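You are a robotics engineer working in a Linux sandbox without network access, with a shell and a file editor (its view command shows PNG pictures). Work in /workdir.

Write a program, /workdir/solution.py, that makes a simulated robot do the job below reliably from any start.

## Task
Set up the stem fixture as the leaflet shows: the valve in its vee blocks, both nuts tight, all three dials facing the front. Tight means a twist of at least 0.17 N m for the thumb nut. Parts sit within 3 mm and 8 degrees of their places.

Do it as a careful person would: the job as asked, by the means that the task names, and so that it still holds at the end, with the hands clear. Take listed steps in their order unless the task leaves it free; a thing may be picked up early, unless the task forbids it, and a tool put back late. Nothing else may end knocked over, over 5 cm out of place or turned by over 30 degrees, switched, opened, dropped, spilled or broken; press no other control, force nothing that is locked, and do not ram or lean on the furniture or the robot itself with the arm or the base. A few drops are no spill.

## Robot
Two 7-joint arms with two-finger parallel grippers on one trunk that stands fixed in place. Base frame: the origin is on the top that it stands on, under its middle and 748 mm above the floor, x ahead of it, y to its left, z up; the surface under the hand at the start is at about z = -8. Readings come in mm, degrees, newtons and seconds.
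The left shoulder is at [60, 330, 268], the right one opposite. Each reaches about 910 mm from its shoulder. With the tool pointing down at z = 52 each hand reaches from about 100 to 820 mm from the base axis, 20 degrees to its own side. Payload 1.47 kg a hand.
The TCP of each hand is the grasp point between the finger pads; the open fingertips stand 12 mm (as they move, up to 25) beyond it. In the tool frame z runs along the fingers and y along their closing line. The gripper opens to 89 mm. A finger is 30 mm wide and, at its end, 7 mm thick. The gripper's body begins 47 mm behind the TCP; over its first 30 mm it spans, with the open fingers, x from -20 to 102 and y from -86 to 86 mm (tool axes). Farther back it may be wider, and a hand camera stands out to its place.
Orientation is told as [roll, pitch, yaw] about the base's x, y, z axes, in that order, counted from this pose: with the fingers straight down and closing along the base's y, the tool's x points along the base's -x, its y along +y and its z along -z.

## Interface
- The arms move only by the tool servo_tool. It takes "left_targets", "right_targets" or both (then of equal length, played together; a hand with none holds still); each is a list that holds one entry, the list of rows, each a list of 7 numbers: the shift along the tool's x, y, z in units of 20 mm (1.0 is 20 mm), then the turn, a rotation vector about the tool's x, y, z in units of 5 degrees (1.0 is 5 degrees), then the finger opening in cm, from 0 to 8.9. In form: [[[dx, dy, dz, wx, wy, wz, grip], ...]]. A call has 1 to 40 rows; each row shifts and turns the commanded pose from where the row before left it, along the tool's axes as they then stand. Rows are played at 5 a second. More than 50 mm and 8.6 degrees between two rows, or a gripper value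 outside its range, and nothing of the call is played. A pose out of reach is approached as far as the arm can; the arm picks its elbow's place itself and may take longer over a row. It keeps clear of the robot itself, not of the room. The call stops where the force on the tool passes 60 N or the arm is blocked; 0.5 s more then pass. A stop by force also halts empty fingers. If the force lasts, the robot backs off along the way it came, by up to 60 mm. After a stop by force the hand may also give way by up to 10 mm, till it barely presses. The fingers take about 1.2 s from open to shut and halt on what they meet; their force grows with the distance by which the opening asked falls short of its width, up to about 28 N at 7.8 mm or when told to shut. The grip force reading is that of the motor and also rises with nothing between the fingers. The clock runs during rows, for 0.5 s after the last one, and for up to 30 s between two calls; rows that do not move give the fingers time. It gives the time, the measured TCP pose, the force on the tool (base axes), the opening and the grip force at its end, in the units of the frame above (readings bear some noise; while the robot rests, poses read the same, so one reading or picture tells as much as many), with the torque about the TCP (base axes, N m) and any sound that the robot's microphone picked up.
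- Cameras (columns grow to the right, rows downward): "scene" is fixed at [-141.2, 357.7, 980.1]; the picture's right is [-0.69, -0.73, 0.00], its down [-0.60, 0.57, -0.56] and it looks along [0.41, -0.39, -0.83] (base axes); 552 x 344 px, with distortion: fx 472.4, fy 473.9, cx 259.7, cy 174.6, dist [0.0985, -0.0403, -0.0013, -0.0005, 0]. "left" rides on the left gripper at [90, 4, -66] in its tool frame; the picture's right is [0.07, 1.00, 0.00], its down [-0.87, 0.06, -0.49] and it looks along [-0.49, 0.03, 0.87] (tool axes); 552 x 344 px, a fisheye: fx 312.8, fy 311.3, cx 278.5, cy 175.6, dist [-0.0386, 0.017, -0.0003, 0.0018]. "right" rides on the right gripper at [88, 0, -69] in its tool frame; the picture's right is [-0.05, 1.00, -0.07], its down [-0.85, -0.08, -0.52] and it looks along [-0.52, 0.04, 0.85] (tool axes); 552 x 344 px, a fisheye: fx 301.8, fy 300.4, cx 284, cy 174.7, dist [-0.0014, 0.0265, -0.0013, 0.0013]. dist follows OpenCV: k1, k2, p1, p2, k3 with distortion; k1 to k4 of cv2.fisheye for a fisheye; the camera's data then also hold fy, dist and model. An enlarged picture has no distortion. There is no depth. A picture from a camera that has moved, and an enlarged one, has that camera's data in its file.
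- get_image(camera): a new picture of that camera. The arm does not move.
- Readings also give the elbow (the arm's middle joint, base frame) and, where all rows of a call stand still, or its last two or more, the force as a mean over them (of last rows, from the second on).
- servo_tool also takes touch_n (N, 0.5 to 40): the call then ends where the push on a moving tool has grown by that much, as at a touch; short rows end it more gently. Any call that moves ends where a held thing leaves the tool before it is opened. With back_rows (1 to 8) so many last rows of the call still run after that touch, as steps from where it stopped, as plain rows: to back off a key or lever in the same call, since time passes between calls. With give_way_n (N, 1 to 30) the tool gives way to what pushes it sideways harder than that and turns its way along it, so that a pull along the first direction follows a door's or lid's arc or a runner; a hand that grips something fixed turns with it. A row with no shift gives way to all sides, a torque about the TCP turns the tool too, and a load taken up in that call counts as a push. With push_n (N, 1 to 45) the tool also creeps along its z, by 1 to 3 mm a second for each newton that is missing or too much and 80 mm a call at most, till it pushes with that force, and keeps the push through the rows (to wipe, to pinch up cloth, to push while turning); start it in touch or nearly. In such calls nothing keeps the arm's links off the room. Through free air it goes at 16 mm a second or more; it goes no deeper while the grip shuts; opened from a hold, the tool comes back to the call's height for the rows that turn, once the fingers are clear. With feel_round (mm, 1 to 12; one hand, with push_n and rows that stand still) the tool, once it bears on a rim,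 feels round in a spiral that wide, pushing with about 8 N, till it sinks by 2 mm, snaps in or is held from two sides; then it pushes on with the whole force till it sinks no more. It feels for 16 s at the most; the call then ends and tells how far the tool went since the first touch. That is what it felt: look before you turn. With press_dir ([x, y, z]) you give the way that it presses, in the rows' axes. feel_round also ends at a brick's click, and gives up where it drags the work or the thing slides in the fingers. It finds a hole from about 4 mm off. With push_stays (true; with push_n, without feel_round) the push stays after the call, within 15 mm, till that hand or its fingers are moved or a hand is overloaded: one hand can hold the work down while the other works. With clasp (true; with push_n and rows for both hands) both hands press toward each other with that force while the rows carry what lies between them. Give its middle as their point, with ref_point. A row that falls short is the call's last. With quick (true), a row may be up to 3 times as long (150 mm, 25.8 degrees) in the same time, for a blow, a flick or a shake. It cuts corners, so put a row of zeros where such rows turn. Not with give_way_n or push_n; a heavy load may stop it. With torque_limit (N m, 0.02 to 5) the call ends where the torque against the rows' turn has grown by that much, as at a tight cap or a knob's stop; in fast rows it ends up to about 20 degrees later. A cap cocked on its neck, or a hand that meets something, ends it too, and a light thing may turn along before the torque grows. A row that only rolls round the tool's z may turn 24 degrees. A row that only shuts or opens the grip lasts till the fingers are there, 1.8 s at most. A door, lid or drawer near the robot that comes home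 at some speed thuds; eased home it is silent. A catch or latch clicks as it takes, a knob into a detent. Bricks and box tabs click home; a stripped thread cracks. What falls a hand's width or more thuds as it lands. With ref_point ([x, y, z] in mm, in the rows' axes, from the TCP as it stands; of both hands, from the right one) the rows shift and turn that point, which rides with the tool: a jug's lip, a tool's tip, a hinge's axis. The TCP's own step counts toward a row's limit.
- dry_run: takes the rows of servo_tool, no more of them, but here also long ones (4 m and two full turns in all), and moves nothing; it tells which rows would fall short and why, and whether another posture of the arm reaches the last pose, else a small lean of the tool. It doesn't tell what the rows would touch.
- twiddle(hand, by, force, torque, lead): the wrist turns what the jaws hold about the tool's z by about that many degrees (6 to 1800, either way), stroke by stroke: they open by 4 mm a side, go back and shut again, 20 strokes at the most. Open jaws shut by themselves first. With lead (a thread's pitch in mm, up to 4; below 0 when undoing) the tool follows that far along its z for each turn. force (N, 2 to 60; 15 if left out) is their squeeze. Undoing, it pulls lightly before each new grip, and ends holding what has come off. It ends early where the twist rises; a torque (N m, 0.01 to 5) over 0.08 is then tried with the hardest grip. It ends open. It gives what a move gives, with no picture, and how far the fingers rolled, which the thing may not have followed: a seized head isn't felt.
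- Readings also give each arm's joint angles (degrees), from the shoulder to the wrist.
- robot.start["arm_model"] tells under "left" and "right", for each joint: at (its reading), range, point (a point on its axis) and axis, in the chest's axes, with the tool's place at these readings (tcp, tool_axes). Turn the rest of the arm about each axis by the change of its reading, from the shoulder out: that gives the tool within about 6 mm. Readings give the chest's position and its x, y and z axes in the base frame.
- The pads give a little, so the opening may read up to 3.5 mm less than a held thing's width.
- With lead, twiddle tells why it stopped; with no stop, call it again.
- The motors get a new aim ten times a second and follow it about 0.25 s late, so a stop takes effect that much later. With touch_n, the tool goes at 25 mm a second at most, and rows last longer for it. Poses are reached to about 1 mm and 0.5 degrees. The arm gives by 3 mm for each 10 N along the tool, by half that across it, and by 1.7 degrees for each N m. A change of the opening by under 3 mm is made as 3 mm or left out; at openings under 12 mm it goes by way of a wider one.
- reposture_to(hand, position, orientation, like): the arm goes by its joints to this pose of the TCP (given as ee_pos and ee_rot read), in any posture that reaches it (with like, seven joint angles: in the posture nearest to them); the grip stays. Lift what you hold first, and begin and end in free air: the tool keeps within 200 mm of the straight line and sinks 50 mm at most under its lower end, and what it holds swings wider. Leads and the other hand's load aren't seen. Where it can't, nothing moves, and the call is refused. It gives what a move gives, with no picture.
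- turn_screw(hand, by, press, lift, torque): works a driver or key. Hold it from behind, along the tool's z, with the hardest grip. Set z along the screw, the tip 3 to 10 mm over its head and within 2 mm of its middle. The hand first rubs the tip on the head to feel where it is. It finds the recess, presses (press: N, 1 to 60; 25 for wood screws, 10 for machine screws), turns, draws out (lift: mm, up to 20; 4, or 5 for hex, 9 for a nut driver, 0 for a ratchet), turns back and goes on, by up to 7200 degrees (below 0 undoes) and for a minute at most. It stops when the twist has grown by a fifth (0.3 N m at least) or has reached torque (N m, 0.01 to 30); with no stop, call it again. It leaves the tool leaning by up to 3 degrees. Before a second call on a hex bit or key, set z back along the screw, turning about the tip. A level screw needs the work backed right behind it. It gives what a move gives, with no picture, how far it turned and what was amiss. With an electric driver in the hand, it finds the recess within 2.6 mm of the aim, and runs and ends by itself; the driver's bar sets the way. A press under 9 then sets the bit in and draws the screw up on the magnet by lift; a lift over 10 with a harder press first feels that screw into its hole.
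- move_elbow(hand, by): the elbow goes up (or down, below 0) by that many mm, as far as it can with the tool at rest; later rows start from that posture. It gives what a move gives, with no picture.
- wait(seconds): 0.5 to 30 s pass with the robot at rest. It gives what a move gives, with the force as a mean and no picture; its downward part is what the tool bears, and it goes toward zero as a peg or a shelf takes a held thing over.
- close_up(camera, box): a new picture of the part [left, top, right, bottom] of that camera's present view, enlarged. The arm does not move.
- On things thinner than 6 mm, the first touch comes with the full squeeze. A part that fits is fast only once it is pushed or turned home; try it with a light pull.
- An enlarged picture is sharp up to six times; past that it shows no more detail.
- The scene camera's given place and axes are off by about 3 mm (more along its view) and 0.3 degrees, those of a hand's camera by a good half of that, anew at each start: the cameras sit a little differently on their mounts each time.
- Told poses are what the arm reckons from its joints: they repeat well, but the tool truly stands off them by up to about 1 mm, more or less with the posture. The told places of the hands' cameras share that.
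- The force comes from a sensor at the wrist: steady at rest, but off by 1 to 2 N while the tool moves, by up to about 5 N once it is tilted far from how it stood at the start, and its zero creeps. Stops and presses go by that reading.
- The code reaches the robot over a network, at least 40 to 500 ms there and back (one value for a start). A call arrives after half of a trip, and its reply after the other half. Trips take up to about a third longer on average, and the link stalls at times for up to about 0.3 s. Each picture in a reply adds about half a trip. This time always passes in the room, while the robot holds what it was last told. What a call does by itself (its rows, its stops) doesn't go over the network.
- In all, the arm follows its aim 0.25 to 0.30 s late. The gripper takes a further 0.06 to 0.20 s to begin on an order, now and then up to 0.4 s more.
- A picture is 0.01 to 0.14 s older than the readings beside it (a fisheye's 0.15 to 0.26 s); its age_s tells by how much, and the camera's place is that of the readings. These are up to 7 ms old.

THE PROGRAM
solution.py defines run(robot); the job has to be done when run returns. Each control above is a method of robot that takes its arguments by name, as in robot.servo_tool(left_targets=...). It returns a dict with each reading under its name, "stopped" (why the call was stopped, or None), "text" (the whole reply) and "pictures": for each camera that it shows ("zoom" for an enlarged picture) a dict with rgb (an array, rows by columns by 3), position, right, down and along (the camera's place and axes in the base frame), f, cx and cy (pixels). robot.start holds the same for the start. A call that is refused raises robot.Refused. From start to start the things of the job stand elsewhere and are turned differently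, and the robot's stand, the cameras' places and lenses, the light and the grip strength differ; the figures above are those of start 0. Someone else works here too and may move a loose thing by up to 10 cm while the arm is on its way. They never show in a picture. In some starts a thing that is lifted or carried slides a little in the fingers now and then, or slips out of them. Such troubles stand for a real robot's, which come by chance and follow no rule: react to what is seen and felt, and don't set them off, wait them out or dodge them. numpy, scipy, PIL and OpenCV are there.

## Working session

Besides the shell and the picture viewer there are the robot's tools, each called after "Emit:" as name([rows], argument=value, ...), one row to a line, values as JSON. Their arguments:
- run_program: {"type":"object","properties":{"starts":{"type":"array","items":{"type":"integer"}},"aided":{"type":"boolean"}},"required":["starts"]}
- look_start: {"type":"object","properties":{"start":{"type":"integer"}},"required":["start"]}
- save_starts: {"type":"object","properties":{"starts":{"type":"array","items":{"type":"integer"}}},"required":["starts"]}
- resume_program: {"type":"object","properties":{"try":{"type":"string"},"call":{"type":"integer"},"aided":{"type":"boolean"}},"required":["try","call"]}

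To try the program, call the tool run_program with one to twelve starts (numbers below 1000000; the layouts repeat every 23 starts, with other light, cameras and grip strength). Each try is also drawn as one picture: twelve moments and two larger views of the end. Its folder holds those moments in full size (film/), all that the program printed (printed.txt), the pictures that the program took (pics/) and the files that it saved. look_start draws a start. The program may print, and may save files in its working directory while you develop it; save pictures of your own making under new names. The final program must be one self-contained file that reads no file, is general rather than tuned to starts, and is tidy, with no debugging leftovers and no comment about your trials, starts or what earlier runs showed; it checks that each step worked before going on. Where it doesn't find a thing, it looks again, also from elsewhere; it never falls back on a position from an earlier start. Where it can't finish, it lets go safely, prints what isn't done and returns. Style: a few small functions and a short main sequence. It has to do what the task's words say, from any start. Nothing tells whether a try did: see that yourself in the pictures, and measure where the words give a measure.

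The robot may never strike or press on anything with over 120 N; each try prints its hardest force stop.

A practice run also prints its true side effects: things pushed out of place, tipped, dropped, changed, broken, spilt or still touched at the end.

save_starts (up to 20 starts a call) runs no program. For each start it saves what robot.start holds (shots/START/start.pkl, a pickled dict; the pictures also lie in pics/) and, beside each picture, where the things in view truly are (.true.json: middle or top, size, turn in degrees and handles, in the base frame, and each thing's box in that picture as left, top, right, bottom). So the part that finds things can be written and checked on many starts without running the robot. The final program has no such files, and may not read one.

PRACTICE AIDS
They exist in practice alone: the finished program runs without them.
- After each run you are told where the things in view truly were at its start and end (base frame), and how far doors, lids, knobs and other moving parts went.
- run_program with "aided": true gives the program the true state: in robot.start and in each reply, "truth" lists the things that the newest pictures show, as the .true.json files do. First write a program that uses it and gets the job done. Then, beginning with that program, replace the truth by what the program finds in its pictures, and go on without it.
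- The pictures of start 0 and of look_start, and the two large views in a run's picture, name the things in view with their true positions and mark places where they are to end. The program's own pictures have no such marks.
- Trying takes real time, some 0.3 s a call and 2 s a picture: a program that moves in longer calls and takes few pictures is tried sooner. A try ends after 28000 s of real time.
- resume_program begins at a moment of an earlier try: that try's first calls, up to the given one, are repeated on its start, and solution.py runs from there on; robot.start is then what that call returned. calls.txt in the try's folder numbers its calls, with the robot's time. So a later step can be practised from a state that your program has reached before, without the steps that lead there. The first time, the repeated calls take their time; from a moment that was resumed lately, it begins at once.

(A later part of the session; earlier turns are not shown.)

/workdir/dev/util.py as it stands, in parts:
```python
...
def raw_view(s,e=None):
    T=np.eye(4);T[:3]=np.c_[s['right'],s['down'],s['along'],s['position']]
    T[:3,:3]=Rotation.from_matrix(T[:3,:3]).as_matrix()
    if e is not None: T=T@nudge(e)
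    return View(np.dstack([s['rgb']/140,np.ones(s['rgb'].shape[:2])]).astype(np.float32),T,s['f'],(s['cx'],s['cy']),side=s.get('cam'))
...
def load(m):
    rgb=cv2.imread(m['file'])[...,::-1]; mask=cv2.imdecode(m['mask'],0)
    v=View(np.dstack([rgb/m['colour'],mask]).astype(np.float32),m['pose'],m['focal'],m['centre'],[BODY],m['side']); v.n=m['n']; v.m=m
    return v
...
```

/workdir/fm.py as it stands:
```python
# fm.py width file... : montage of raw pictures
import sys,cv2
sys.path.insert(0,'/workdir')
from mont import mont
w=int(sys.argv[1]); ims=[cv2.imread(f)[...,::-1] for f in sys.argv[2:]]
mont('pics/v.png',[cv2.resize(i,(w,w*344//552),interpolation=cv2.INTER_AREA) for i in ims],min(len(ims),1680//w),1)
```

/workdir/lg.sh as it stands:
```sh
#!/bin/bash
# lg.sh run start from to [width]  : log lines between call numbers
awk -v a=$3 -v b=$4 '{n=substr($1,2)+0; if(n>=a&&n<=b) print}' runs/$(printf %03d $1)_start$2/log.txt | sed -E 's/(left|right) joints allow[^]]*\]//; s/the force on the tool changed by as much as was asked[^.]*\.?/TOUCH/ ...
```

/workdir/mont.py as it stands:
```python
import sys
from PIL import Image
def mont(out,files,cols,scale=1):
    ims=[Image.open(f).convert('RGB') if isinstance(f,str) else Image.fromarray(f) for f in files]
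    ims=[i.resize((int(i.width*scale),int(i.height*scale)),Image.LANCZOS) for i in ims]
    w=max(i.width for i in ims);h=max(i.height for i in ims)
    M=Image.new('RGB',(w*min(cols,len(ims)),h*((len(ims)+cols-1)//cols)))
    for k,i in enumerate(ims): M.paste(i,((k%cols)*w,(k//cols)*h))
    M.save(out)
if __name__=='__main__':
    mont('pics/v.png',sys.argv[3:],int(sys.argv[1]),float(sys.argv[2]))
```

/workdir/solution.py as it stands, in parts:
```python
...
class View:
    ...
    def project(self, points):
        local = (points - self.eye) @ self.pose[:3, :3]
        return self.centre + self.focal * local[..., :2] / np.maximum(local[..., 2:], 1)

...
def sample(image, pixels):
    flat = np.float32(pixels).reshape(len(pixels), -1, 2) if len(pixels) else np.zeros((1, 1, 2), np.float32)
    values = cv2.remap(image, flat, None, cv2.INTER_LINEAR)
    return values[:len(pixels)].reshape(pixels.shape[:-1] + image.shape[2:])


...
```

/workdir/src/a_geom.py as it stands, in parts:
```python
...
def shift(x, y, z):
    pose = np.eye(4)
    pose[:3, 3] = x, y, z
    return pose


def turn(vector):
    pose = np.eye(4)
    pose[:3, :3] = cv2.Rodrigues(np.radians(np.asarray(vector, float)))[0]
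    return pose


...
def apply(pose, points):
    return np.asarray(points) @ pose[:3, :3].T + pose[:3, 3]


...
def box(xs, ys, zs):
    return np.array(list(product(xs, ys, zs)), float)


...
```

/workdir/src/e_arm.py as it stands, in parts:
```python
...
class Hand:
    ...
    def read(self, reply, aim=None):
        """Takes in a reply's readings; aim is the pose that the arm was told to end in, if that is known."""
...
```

View /workdir/pics/v.png

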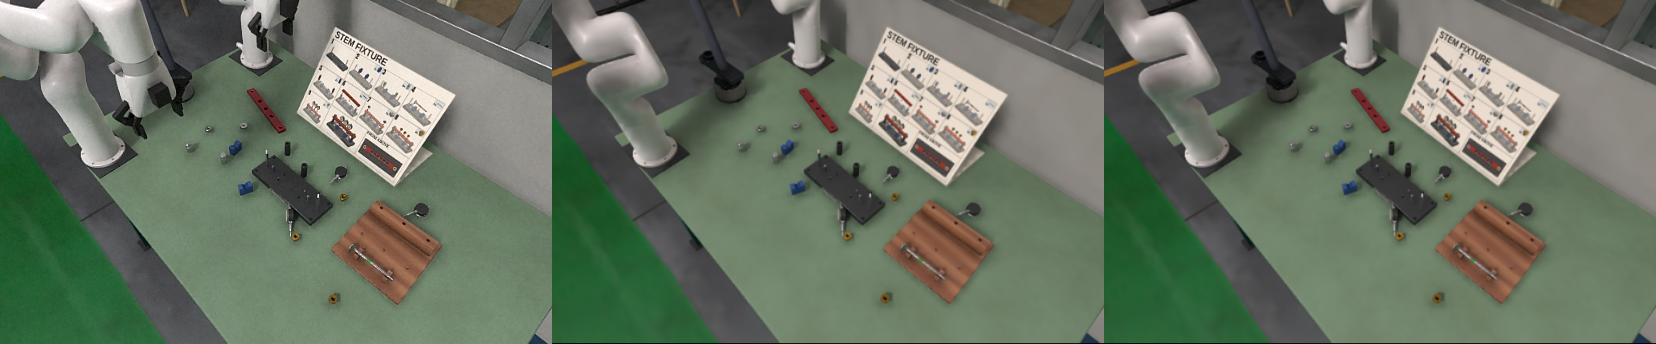

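```bash
cd /workdir && J=1 ./lg.sh 18 19 254 268 300 | grep -v -e " err "; grep paper_edge runs/018_start19/log.txt | cut -c1-150; grep "^\[[0-9]* t[0-9]* c[0-9]*\] .*leant" runs/018*/log.txt | grep -v start11 | cut -c1-60,150-330 | head; ./lg.sh 18 19 148 184 200 | grep -v -e " err " -e refine -e " pic " | head -50;  python3 fm.py 552 shots/19/pics/000_scene.png $(ls runs/018_start19/film/*.png | tail -1) shots/32/pics/000_scene.png
```

```text
[254] pic 80 right [330.4 186.7 35.1] 53 f 1122
[254] refine seat 0.69 shift [-0. 0.3 -2.1] turn [-0.3 -0.5 -0.8]
[254] check_seat [left vee block(330.4 186.7 35.1|x50 z0/-47)] -> None
[254] STEP 1 vee block 43.0
[254] plan_move [vee block(271.2 357.1 15.2|x82 z0/-112) <(2, 4, 4)> [0. 0.]] -> [2.61 vee block(271.2 357.1 15.2|x82 z0/-112) left 41.20 (272.3 364.2 32.5|x82 z158/-98) (267.5 112.1 52.5|x-130 z157/50)]
[254] plan_move [vee block(271.2 357.1 15.2|x82 z0/-112) <(2, 4, 4)> [0. 0.]] -> [2.61 vee block(271.2 357.1 15.2|x82 z0/-112) left 41.20 (272.3 364.2 32.5|x82 z158/-98) (267.5 112.1 52.5|x-130 z157/50)]
[254] plan_move [vee block(271.2 357.1 15.2|x82 z0/-112) <(2, 4, 4)> [0. 0.]] -> [2.61 vee block(271.2 357.1 15.2|x82 z0/-112) left 41.20 (272.3 364.2 32.5|x82 z158/-98) (267.5 112.1 52.5|x-130 z157/50)]
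[255] . l move_elbow {'by': 300} [337.5 180.7 109.9] [0 -38 140] F [0.3 1. 0.7] w 87.7 J [-38 45 80 122 -35 96 25] left hand out of reach, approached as far as the arm can: row 1
[257] dry left hand would fall short: row 19, 20, 21, 22, 23, 24, 25, 26, 27 (row 19: the arm would meet the other arm; short by 19.0 mm and 16.0 degrees; another posture of the arm reaches the last pose)
[257] plan_move [vee block(271.2 357.1 15.2|x82 z0/-112) <(2, 4, 4)> [0. 0.]] -> [3.86 vee block(271.2 357.1 15.2|x82 z0/-112) left 41.20 (271.4 358.5 31.7|x82 z158/-98) (273.1 118.6 51.6|x50 z158/-130)]
[259] dry left hand would fall short: row 20, 21, 22, 23, 24, 25 (row 20: the arm would meet the other arm; short by 19.0 mm and 2.0 degrees; no clear posture reaches the last pose from here; it does with the tool turned by [4.0, -29.0, 8.0] degrees about the base axes)
[259] plan_move [vee block(271.2 357.1 15.2|x82 z0/-112) <(2, 4, 4)> [0. 0.]] -> [4.05 vee block(271.2 357.1 15.2|x82 z0/-112) left 41.20 (271.4 358.5 31.7|x-98 z158/-98) (271.3 116.5 51.6|x50 z157/50)]
[261] dry left hand would fall short: row 19, 20, 21, 22, 23, 24, 25, 26, 27 (row 19: the arm would meet the other arm; short by 15.0 mm and 10.0 degrees; another posture of the arm reaches the last pose)
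[261] plan_move [vee block(271.2 357.1 15.2|x82 z0/-112) <(2, 4, 4)> [0. 0.]] -> [4.97 vee block(271.2 357.1 15.2|x82 z0/-112) right 41.20 (271.0 355.7 31.7|x82 z157/82) (271.3 116.5 51.6|x50 z157/50)]
[263] . l 19 [367.8 298.7 183.9] [4 -30 149] F [-8.2 0.5 7.9] w 88.3 J [-75 46 100 124 -35 101 16] stops so far: 1, the hardest at 85 N @7 the force on the tool passed its limit at 85 N (the readings are from after the stop) (hand on the other arm); the commanded pose is now the measured one
[263] MISHAP @7 the force on the tool passed its limit at 85 N (the readings are from after the stop) (hand on the other arm); the commanded pose is now the measured one
[263] plan_move [vee block(271.2 357.1 15.2|x82 z0/-112) <(2, 4, 4)> [0. 0.]] -> [4.97 vee block(271.2 357.1 15.2|x82 z0/-112) right 41.20 (271.0 355.7 31.7|x82 z157/82) (271.3 116.5 51.6|x50 z157/50)]
[263] plan_move [vee block(271.2 357.1 15.2|x82 z0/-112) <(2, 4, 4)> [0. 0.]] -> [4.97 vee block(271.2 357.1 15.2|x82 z0/-112) right 41.20 (271.0 355.7 31.7|x82 z157/82) (271.3 116.5 51.6|x50 z157/50)]
[263] plan_move [vee block(271.2 357.1 15.2|x82 z0/-112) <(2, 4, 4)> [0. 0.]] -> [4.97 vee block(271.2 357.1 15.2|x82 z0/-112) right 41.20 (271.0 355.7 31.7|x82 z157/82) (271.3 116.5 51.6|x50 z157/50)]
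[264] . l move_elbow {'by': 300} [367.7 293.9 183.8] [6 -28 146] F [-0.4 -2.6 0.8] w 88.8 J [-97 11 111 127 -12 86 -12] left hand out of reach, approached as far as the arm can: row 1 stops so far: 1, the hardest at 85 N
[266] . l 16 [361. 320.1 210.9] [5 -25 150] F [-5.9 -2.3 7.3] w 89.6 J [-107 22 120 129 -19 90 -5] stops so far: 2, the hardest at 96 N @5 the force on the tool passed its limit at 96 N (the readings are from after the stop) (hand on the other arm); the commanded pose is now the measured one
[266] MISHAP @5 the force on the tool passed its limit at 96 N (the readings are from after the stop) (hand on the other arm); the commanded pose is now the measured one
[266] plan_move [vee block(271.2 357.1 15.2|x82 z0/-112) <(2, 4, 4)> [0. 0.]] -> [4.97 vee block(271.2 357.1 15.2|x82 z0/-112) right 41.20 (271.0 355.7 31.7|x82 z157/82) (271.3 116.5 51.6|x50 z157/50)]
[266] plan_move [vee block(271.2 357.1 15.2|x82 z0/-112) <(2, 4, 4)> [0. 0.]] -> [4.97 vee block(271.2 357.1 15.2|x82 z0/-112) right 41.20 (271.0 355.7 31.7|x82 z157/82) (271.3 116.5 51.6|x50 z157/50)]
[266] plan_move [vee block(271.2 357.1 15.2|x82 z0/-112) <(2, 4, 4)> [0. 0.]] -> [4.97 vee block(271.2 357.1 15.2|x82 z0/-112) right 41.20 (271.0 355.7 31.7|x82 z157/82) (271.3 116.5 51.6|x50 z157/50)]
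[268] . l 15 [354. 342.2 230.5] [5 -22 152] F [-7.6 -4.2 8. ] w 89.3 J [-113 30 124 130 -22 93 -3] stops so far: 3, the hardest at 99 N @4 the force on the tool passed its limit at 99 N (the readings are from after the stop) (hand on the other arm); the commanded pose is now the measured one
[268] MISHAP @4 the force on the tool passed its limit at 99 N (the readings are from after the stop) (hand on the other arm); the commanded pose is now the measured one
[268] plan_move [vee block(271.2 357.1 15.2|x82 z0/-112) <(2, 4, 4)> [0. 0.]] -> [4.97 vee block(271.2 357.1 15.2|x82 z0/-112) right 41.20 (271.0 355.7 31.7|x82 z157/82) (271.3 116.5 51.6|x50 z157/50)]
[268] plan_move [vee block(271.2 357.1 15.2|x82 z0/-112) <(2, 4, 4)> [0. 0.]] -> [4.97 vee block(271.2 357.1 15.2|x82 z0/-112) right 41.20 (271.0 355.7 31.7|x82 z157/82) (271.3 116.5 51.6|x50 z157/50)]
[268] plan_move [vee block(271.2 357.1 15.2|x82 z0/-112) <(2, 4, 4)> [0. 0.]] -> [4.97 vee block(271.2 357.1 15.2|x82 z0/-112) right 41.20 (271.0 355.7 31.7|x82 z157/82) (271.3 116.5 51.6|x50 z157/50)]
[9 t19 c2] paper_edge [<(130, 4, 4)> [v0 v1]] -> [20.62 430.00 (472.5 10.3 1.1|x-129 z0/-47)] cpu 0.4
[19 t37 c3] paper_edge [<(130, 4, 4)> [v0 v1 v2 v3]] -> [20.63 430.00 (472.5 10.3 1.1|x-129 z0/-47)] cpu 0.6
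[148] dry left hand would fall short: row 17, 18 (row 17: the arm would meet the other arm; short by 14.0 mm and 1.0 degrees; no clear posture reaches the last pose from here; it does with the tool tu
[148] touch_plate [] -> None
[148] STEP 0 vee block -43.0
[148] plan_move [vee block(477.2 309.2 15.2|x76 z0/-111) <(2, 4, 4)> [0. 0.]] -> [1.42 vee block(477.2 309.2 15.2|x76 z0/-111) left 41.20 (477.2 309.2 36.4|x76 z180/69) (330.4 186.7 56.4|x-130 z180/13
[148] plan_move [vee block(271.2 357.1 15.2|x82 z0/-112) <(2, 4, 4)> [0. 0.]] -> [2.30 vee block(271.2 357.1 15.2|x82 z0/-112) left 41.20 (272.3 364.2 32.5|x82 z158/-98) (335.0 192.2 52.5|x50 z158/-13
[148] plan_move [vee block(477.2 309.2 15.2|x76 z0/-111) <(2, 4, 4)> [0. 0.]] -> [1.42 vee block(477.2 309.2 15.2|x76 z0/-111) left 41.20 (477.2 309.2 36.4|x76 z180/69) (330.4 186.7 56.4|x-130 z180/13
[148] plan_move [vee block(477.2 309.2 15.2|x76 z0/-111) <(2, 4, 4)> [0. 0.]] -> [1.42 vee block(477.2 309.2 15.2|x76 z0/-111) left 41.20 (477.2 309.2 36.4|x76 z180/69) (330.4 186.7 56.4|x-130 z180/13
[150] dry left hand would fall short: row 25, 26 (row 25: the arm would meet the other arm; short by 11.0 mm and 12.0 degrees; no clear posture reaches the last pose from here; it does with the tool t
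[150] plan_move [vee block(477.2 309.2 15.2|x76 z0/-111) <(2, 4, 4)> [0. 0.]] -> [2.34 vee block(477.2 309.2 15.2|x76 z0/-111) left 41.20 (478.2 313.2 30.4|x76 z165/-104) (333.0 189.8 50.4|x50 z165/-1
[152] dry left hand would fall short: row 23 (row 23: the arm would meet the other arm; short by 15.0 mm and 0.0 degrees; no clear posture reaches the last pose from here; it does with the tool turned
[152] plan_move [vee block(477.2 309.2 15.2|x76 z0/-111) <(2, 4, 4)> [0. 0.]] -> [2.64 vee block(477.2 309.2 15.2|x76 z0/-111) right 41.20 (474.9 300.1 31.4|x76 z150/76) (324.3 179.5 51.4|x50 z150/50)
[156] . r 12 [475.1 299.4 81.8] [0 30 -104] F [-0.4 -0.2 0.1] w 88.0 
[158] track [(477.2 309.2 15.2|x76 z0/-111) [v61] [8 8 0.30 0.01 0.01 8] 10 False] -> [0.72 (473.6 306.0 15.3|x76 z0/-123)]
[158] confirm [vee block(473.6 306.0 15.3|x76 z0/-123) [v61]] -> None
[159] . r 1 [475.2 299.3 82.2] [0 30 -104] F [-0.4 -0.3 0.2] w 49.9 
[160] . r 1 [471.7 297. 77.8] [0 30 -104] F [-0.4 -0.1 0. ] w 49.9 
[161] . r 12 {'touch_n': 4} [471.8 296.9 31.4] [0 30 -104] F [-0.3 -0.1 0.4] w 49.9 
[162] . r 1 [472. 296.9 31.3] [0 30 -104] F [-0.1 -0.1 0.2] w 41.3 
[163] . r 3 [471.9 297.3 53.4] [0 30 -104] F [-0.8 -0.2 1.9] w 41.3 
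[165] . r 11 [325.8 179.7 83.5] [0 30 -130] F [-1.7 -3.9 10.9] w 41.3 
[167] in_hand [[2.64 vee block(333.6 190.5 65.5|x50 z7/-128) right 41.20 (471.3 296.9 31.5|x76 z150/76) (324.3 179.5 51.4|x50 z150/50)] v62 (-0.0 -0.8 18.5|x-0 z150/0)] -> (2.2 -0.9 22.2|x-0 z157/0)
[167] drift [0.1 0.4 0.1] 0.21
[168] . r 1 [322.6 178.7 78.5] [0 23 -130] F [0. 3.1 0.2] w 41.3 
[169] . r 12 {'touch_n': 3.5} [322.5 178.7 73.4] [0 23 -130] F [-0.5 1.1 0.8] w 41.3 @4 TOUCH
[170] . r 3 {'push_n': 10, 'feel_round': 3, 'press_dir': [-0.39, -0.01, 0.92]} [324.9 183.3 71.6] [1 22 -130] F [-1. -7.4 8.3] w 41.3 the right tool went since the first touch: [2.5, 4.6, -2.0]
[170] work_home [[2.64 vee block(333.6 190.5 65.5|x50 z7/-128) right 41.20 (471.3 296.9 31.5|x76 z150/76) (324.3 179.5 51.4|x50 z150/50)] (2.2 -0.9 22.2|x-0 z157/0) (324.1 178.4 54.8|x50 z157/50)] -> 
[171] . r 1 [324.8 183.3 73.4] [2 22 -129] F [1.3 -2.4 -1.6] w 41.3 
[173] in_hand [[2.64 vee block(332.0 191.7 49.5|x50 z1/137) right 41.20 (471.3 296.9 31.5|x76 z150/76) (324.3 179.5 51.4|x50 z150/50)] v63 (2.2 -0.9 22.2|x-0 z157/0)] -> (1.5 -0.6 26.4|x-0 z158/2)
[173] drift [-0.3 0.3 0.2] 0.16
[174] . r 1 [324.7 181.6 75.7] [1 23 -130] F [3.5 2.4 -2.2] w 41.3 
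[175] . r 9 {'touch_n': 3.5} [324.5 181.6 73.3] [0 23 -130] F [2.7 1.4 -1.9] w 41.3 @4 TOUCH
[176] . r 3 {'push_n': 10, 'feel_round': 3, 'press_dir': [-0.39, -0.01, 0.92]} [325.4 181.6 70.9] [0 22 -130] F [-0.2 -0.7 1.6] w 41.3 the right tool went since the first touch: [0.6, -0.4, -0.6] @3 i
[176] work_home [[2.64 vee block(332.0 191.7 49.5|x50 z1/137) right 41.20 (471.3 296.9 31.5|x76 z150/76) (324.3 179.5 51.4|x50 z150/50)] (1.5 -0.6 26.4|x-0 z158/2) (323.1 178.4 59.3|x50 z158/48)] -> F
[177] . r 1 [325.3 181.5 78. ] [0 22 -130] F [-0.3 0. -0.9] w 41.3 
[179] in_hand [[2.64 vee block(331.7 189.7 52.8|x50 z1/-90) right 41.20 (471.3 296.9 31.5|x76 z150/76) (324.3 179.5 51.4|x50 z150/50)] v64 (1.5 -0.6 26.4|x-0 z158/2)] -> (-0.1 -0.2 27.3|x0 z159/2)
[179] drift [0. 0.2 0.2] 0.18
[180] . r 1 [324.6 181. 80.1] [1 22 -130] F [1.1 2.6 0.3] w 41.3 
[181] . r 10 {'touch_n': 3.5} [324.3 180.9 80.6] [1 22 -130] F [0.3 1.2 0.3] w 41.3 @3 TOUCH
[182] . r 3 {'push_n': 10, 'feel_round': 3, 'press_dir': [-0.37, -0.01, 0.93]} [325.3 181.8 70.1] [1 23 -130] F [-0.4 0. 1.6] w 41.3 the right tool went since the first touch: [0.5, 0.4, -0.7] @3 it s
[182] work_home [[2.64 vee block(331.7 189.7 52.8|x50 z1/-90) right 41.20 (471.3 296.9 31.5|x76 z150/76) (324.3 179.5 51.4|x50 z150/50)] (-0.1 -0.2 27.3|x0 z159/2) (323.9 179.6 60.8|x51 z159/48)] -> F
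[183] . r 1 [325.3 182. 78.3] [1 23 -130] F [-0.3 0. -0.5] w 41.3 
[183] MISHAP the vee block does not go home
[184] . r 1 [325.3 182.1 78.3] [1 23 -130] F [-0.3 -0.2 -0.8] w 41.3 
```

View /workdir/pics/v.png

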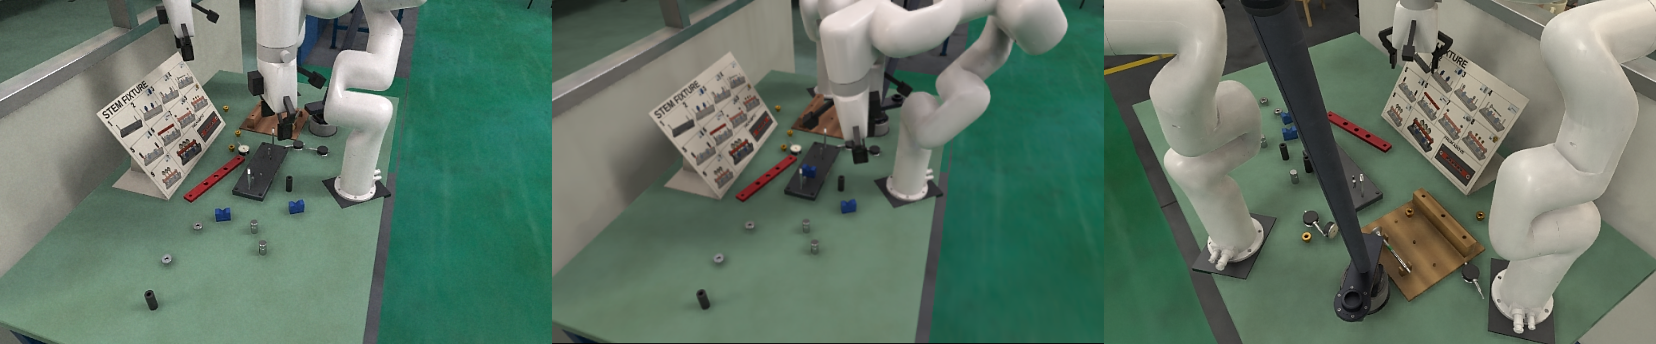

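```bash
cd /workdir && cat > dev/fk.py <<'EOF'
_s0=pickle.load(open('/workdir/shots/0/start.pkl','rb'))
def fk(side,J):
    a=_s0['arm_model'][side]; T=shift(*_s0['chest position']); pts=[]
    for k in range(7):
        p=np.array(a['point'][k]); pts.append(apply(T,p)); T=T@shift(*p)@turn(np.array(a['axis'][k])*(J[k]-a['at'][k]))@shift(*-p)
    return np.array(pts+[apply(T,a['tcp'])])
def scene_view(st):
    s=pickle.load(open(f'/workdir/shots/{st}/start.pkl','rb'))['pictures']['scene']
    K=np.array([[s['f'],0,s['cx']],[0,s['fy'],s['cy']],[0,0,1]]); return raw_view(dict(s,rgb=cv2.undistort(s['rgb'],K,np.array(s['dist']))))
EOF
cat > /tmp/t7.py <<'EOF'
exec(open('/workdir/dev/util.py').read()); exec(open('/workdir/dev/fk.py').read())
print(_s0['arm_model']['left'])
for J in ([24,-39,-21,122,14,92,-84],[8,-41,-25,124,-1,91,-72]): print(fk('left',J)[[3,4,5,6,7]].round().tolist())
ims=[]
for st in (11,34,19,32):
    s=pickle.load(open(f'/workdir/shots/{st}/start.pkl','rb')); print(st,[s[k] for k in ('left_ee_pos','left_elbow','right_ee_pos','right_elbow')],s['pictures']['scene']['position'])
    v=scene_view(st); g=box(np.arange(1000,-300,-3.),np.arange(700,-700,-3.),[-5]).reshape(434,467,3)
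    im=np.uint8(np.clip(sample(v.image,v.project(g))[...,:3]*140,0,255)).copy()
    for x in range(-200,1000,200):
        for y in range(-600,700,200): cv2.circle(im,((700-y)//3,(1000-x)//3),2 if x or y else 5,(255,0,255),-1)
    ims.append(im)
mont('pics/v.png',[ims[0],ims[2],ims[3]],3,1)
EOF
python3 /tmp/t7.py
```

```text
{'at': [47.29, -26.54, -25.79, 131.23, -11.6, 73.33, -152.65], 'range': [[-175.0, 175.0], [-116.0, 118.0], [-175.0, 175.0], [-3.0, 181.0], [-175.0, 175.0], [-95.0, 178.0], [-175.0, 175.0]], 'point': [[60.0, 330.0, 0.0], [60.0, 330.0, 0.0], [-28.8, 426.2, 262.2], [16.7, 410.6, 283.3], [334.7, 264.1, 257.7], [334.7, 264.1, 257.7], [402.2, 229.1, 160.6]], 'axis': [[0.0, 0.0, -1.0], [0.7348, 0.6783, 0.0], [0.3031, -0.3283, -0.8946], [0.3975, 0.8968, -0.1944], [-0.8511, 0.4395, 0.287], [0.4584, 0.8888, -0.0018], [0.001, 0.0015, 1.0]], 'slides': [False, False, False, False, False, False, False], 'tcp': [402.0, 228.9, 10.8], 'tool_axes': [[-1.0, -0.0011, 0.001], [-0.0011, 1.0, -0.0015], [-0.001, -0.0015, -1.0]]}
[[-66.0, 407.0, 527.0], [269.0, 388.0, 631.0], [269.0, 388.0, 631.0], [343.0, 334.0, 549.0], [342.0, 265.0, 416.0]]
[[-92.0, 374.0, 520.0], [232.0, 468.0, 619.0], [232.0, 468.0, 619.0], [316.0, 460.0, 529.0], [332.0, 424.0, 385.0]]
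11 [[374.7, 113.0, 338.2], [38.0, 374.3, 562.0], [380.4, -263.5, 309.6], [15.2, -481.0, 520.0]] [1002.  -527.6  925.5]
34 [[377.1, 103.6, 327.5], [46.0, 371.9, 562.1], [408.0, -218.0, 330.4], [96.0, -498.9, 510.0]] [1250.5 -532.7  699.8]
19 [[348.7, 387.9, 341.6], [-21.9, 190.0, 517.8], [460.5, -42.5, 354.1], [117.1, -291.9, 558.0]] [ 596.2 1009.3  768.2]
32 [[408.0, 489.2, 365.3], [51.1, 262.0, 557.9], [462.7, -13.1, 279.0], [132.0, -282.2, 552.9]] [-395.  -131.6  819.3]
```

View /workdir/pics/v.png

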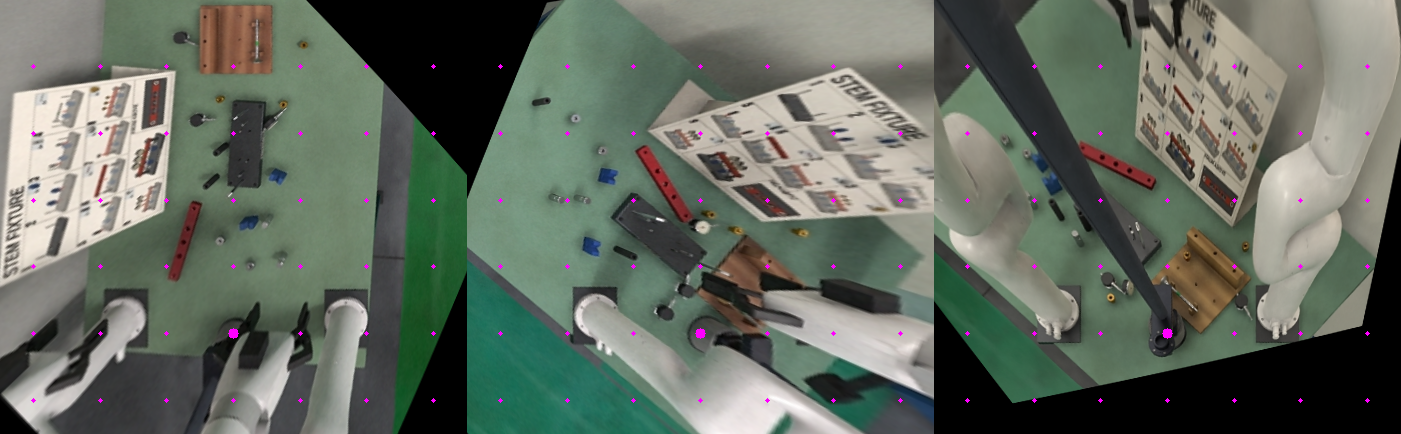

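```bash
cd /workdir && J=1 ./lg.sh 18 14 180 194 330 | grep -v -e " err " -e refine -e plan_move -e " pic " -e track; echo; J=1 ./lg.sh 18 14 763 765 400 | grep -v -e " err " -e refine -e plan_move -e " pic " -e track; echo; ./lg.sh 18 14 812 820 200 | grep -v -e " err " -e refine -e plan_move -e " pic " -e small; echo; ./lg.sh 18 12 674 800 250 | grep -e plan_move -e dry | sed -E 's/plan_move \[dial\([^)]*\)//; s/\[([0-9.]+) dial/\1 /' | uniq | head -40
```

```text
[181] . l 25 [226.9 157.5 82.3] [-1 -2 26] F [-0.1 0.3 0.4] w 88.0 J [42 -34 7 174 4 39 -110] 
[183] small dial True [0.36 (226.2 156.5 -4.1|x115 z90/-155)]
[183] small dial False [0.35 (230.6 159.5 11.7|x115 z74/-156)]
[183] small dial True [0.46 (233.2 160.9 7.0|x118 z77/28)]
[183] small dial False [0.57 (235.4 161.5 4.6|x-66 z106/-155)]
[183] confirm [dial(230.9 159.2 10.5|x-65 z106/-154) [v70 v71 v72]] -> None cpu 2.9
[184] . l 1 [227. 157.6 82.4] [-1 -2 26] F [-0.3 0.6 0.4] w 47.1 J [42 -34 6 174 4 39 -110] 
[185] . l 1 [225.6 159.4 78. ] [-3 -1 26] F [-0.3 0.1 0.1] w 47.1 J [42 -36 5 176 5 36 -112] 
[186] . l 12 {'touch_n': 4} [226. 157.4 32.1] [-3 -1 26] F [-0.2 0.2 0.3] w 47.1 J [43 -20 5 178 5 20 -112] 
[187] . l 1 [225.9 157.4 31.9] [-2 -1 26] F [-0.4 0.5 0.8] w 36.5 J [43 -20 5 177 5 20 -112] 
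[188] . l 3 [225.6 158.2 51.5] [-2 -1 26] F [-0.1 0.3 -0.2] w 36.5 J [43 -27 5 177 5 28 -112] 
[190] . l 19 [372.6 -140.8 72.8] [1 16 120] F [-3.7 10.5 37.8] w 36.5 J [40 23 16 121 -9 21 2] 
[190] MISHAP the arm fell short
[191] . l 1 [372.6 -140.8 72.8] [1 16 120] F [-3.5 10.1 37.9] w 36.5 J [40 23 16 121 -9 21 1] 
[193] . l 17 [219.1 163.5 51.8] [-2 -1 26] F [-0.3 0.4 -0.3] w 36.5 J [39 -30 12 178 10 29 -114] 
[193] MISHAP the arm fell short
[194] . l 8 {'touch_n': 3} [218.9 163. 32. ] [-2 -1 26] F [-0.3 0.4 0.3] w 36.5 J [39 -22 12 179 10 22 -113] @8 TOUCH

[763] . l 3 [236.4 121.6 46.8] [6 8 149] F [0.7 1.2 -0.6] w 7.6 J [18 -23 44 173 51 22 -19] 
[765] . l 9 [253.1 11.6 69.3] [-1 10 120] F [-3.9 9.9 57. ] w 7.6 J [5 -9 58 157 20 19 -15] 
[765] MISHAP the arm fell short

[812] . l 18 [244.8 72. 81.4] [-4 -37 92] F [0.4 1.3 0.1] w 87.6 
[814] track [(245.9 91.3 14.5|x103 z75/-91) [v200 v201 v202] [8 8 8 10 10 10] 10 False] -> [0.49 (245.7 91.4 14.4|x101 z75/-92)]
[814] confirm [dial(245.7 91.4 14.4|x101 z75/-92) [v200 v201 v202]] -> None cpu 3.4
[815] . l 1 [245.2 72. 81.4] [-5 -38 93] F [0.6 1.5 0. ] w 26.8 
[816] . l 1 [242.3 72.1 76.4] [-4 -38 92] F [0.5 1.3 -0.1] w 26.8 
[817] . l 12 {'touch_n': 4} [244.7 73. 38.3] [-4 -37 92] F [0.4 1.3 -0.3] w 26.8 @12 TOUCH
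[818] . l 1 [244.1 72.2 38.5] [-4 -37 92] F [0.4 1.1 0. ] w 26.8 
[819] . l 5 [241.1 72.3 94. ] [-4 -37 92] F [0.6 1.3 -0.3] w 26.8 
[820] . l 1 [241.1 72.3 93.5] [-4 -37 92] F [0.7 1.6 -0.4] w 88.0 
[820] MISHAP the fingers did not get hold of the dial
[820] free_spot [dial(245.7 91.4 14.4|x101 z75/-92)] -> [260. 0. -3.8]

[674]  <(24, 4, 4)> <(24,)>] -> [inf None None 0.00 None None]
[674]  <(48, 4, 4)> [0.00 0.00 0.00 0.00 0.00 0.00]] -> 3.81 (209.5 -486.7 9.7|x33 z91/123) right 37.35 (204.0 -477.8 33.6|x-57 z179/-78) (286.3 -3.7 26.0|x60 z180/-129)]
[674]  <(24, 4, 4)> <(24,)>] -> [inf None None 0.00 None None]
[675] dry right hand would fall short: row 23 (row 23: joint 1, 2 at its end (1 is at the shoulder); short by 15.0 mm and 6.0 degrees; another posture of the arm reaches the last pose)
[685]  <(24, 4, 4)> <(24,)>] -> [inf None None 0.00 None None]
[694]  <(48, 4, 4)> [0.00 0.00 0.00 0.00 0.00 0.00]] -> 3.64 (208.5 -486.7 9.9|x33 z90/123) right 37.35 (203.2 -478.1 34.0|x-57 z179/-102) (286.3 -3.7 26.0|x60 z180/-129)]
[695] dry right hand would fall short: row 9, 10, 11 (row 9: the arm would meet the robot's body; short by 8.0 mm and 6.0 degrees; another posture of the arm reaches the last pose)
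[695]  <(48, 4, 4)> [0.00 0.00 0.00 0.00 0.00 0.00]] -> 5.62 (208.5 -486.7 9.9|x33 z90/123) right 37.35 (206.4 -483.1 33.4|x-58 z165/124) (289.3 1.5 25.3|x60 z165/-120)]
[717]  <(24, 4, 4)> <(24,)>] -> [inf None None 0.00 None None]
[717]  <(48, 4, 4)> [0.00 0.00 0.00 0.00 0.00 0.00]] -> 0.92 (292.3 5.9 2.3|x146 z90/-124) right 37.35 (292.5 5.9 21.4|x56 z179/178) (351.3 25.0 21.0|x60 z180/-129)]
[717]  <(24, 4, 4)> <(24,)>] -> [inf None None 0.00 None None]
[726]  <(24, 4, 4)> <(24,)>] -> [inf None None 0.00 None None]
[734]  <(48, 4, 4)> [0.00 0.00 0.00 0.00 0.00 0.00]] -> 0.89 (292.5 6.3 2.9|x146 z89/-124) right 37.35 (292.6 6.6 22.0|x56 z179/-115) (351.3 25.0 21.0|x60 z180/-129)]
[756]  <(24, 4, 4)> <(24,)>] -> [inf None None 0.00 None None]
[756]  <(48, 4, 4)> [0.00 0.00 0.00 0.00 0.00 0.00]] -> 0.92 (351.4 25.1 2.6|x150 z92/-120) right 37.35 (351.0 24.5 21.7|x60 z178/54) (291.3 5.0 21.0|x60 z180/-129)]
[756]  <(24, 4, 4)> <(24,)>] -> [inf None None 0.00 None None]
[764]  <(24, 4, 4)> <(24,)>] -> [inf None None 0.00 None None]
[772]  <(48, 4, 4)> [0.00 0.00 0.00 0.00 0.00 0.00]] -> 0.88 (351.6 25.3 2.6|x149 z90/-121) right 37.35 (351.7 25.2 21.7|x59 z179/119) (291.3 5.0 21.0|x60 z180/-129)]
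[794]  <(24, 4, 4)> <(24,)>] -> [inf None None 0.00 None None]
[794]  <(48, 4, 4)> [0.00 0.00 0.00 0.00 0.00 0.00]] -> 0.88 (291.4 5.6 2.6|x150 z92/-120) right 37.35 (291.0 5.1 21.8|x60 z178/58) (351.3 5.0 21.0|x60 z180/-129)]
[794]  <(24, 4, 4)> <(24,)>] -> [inf None None 0.00 None None]
```

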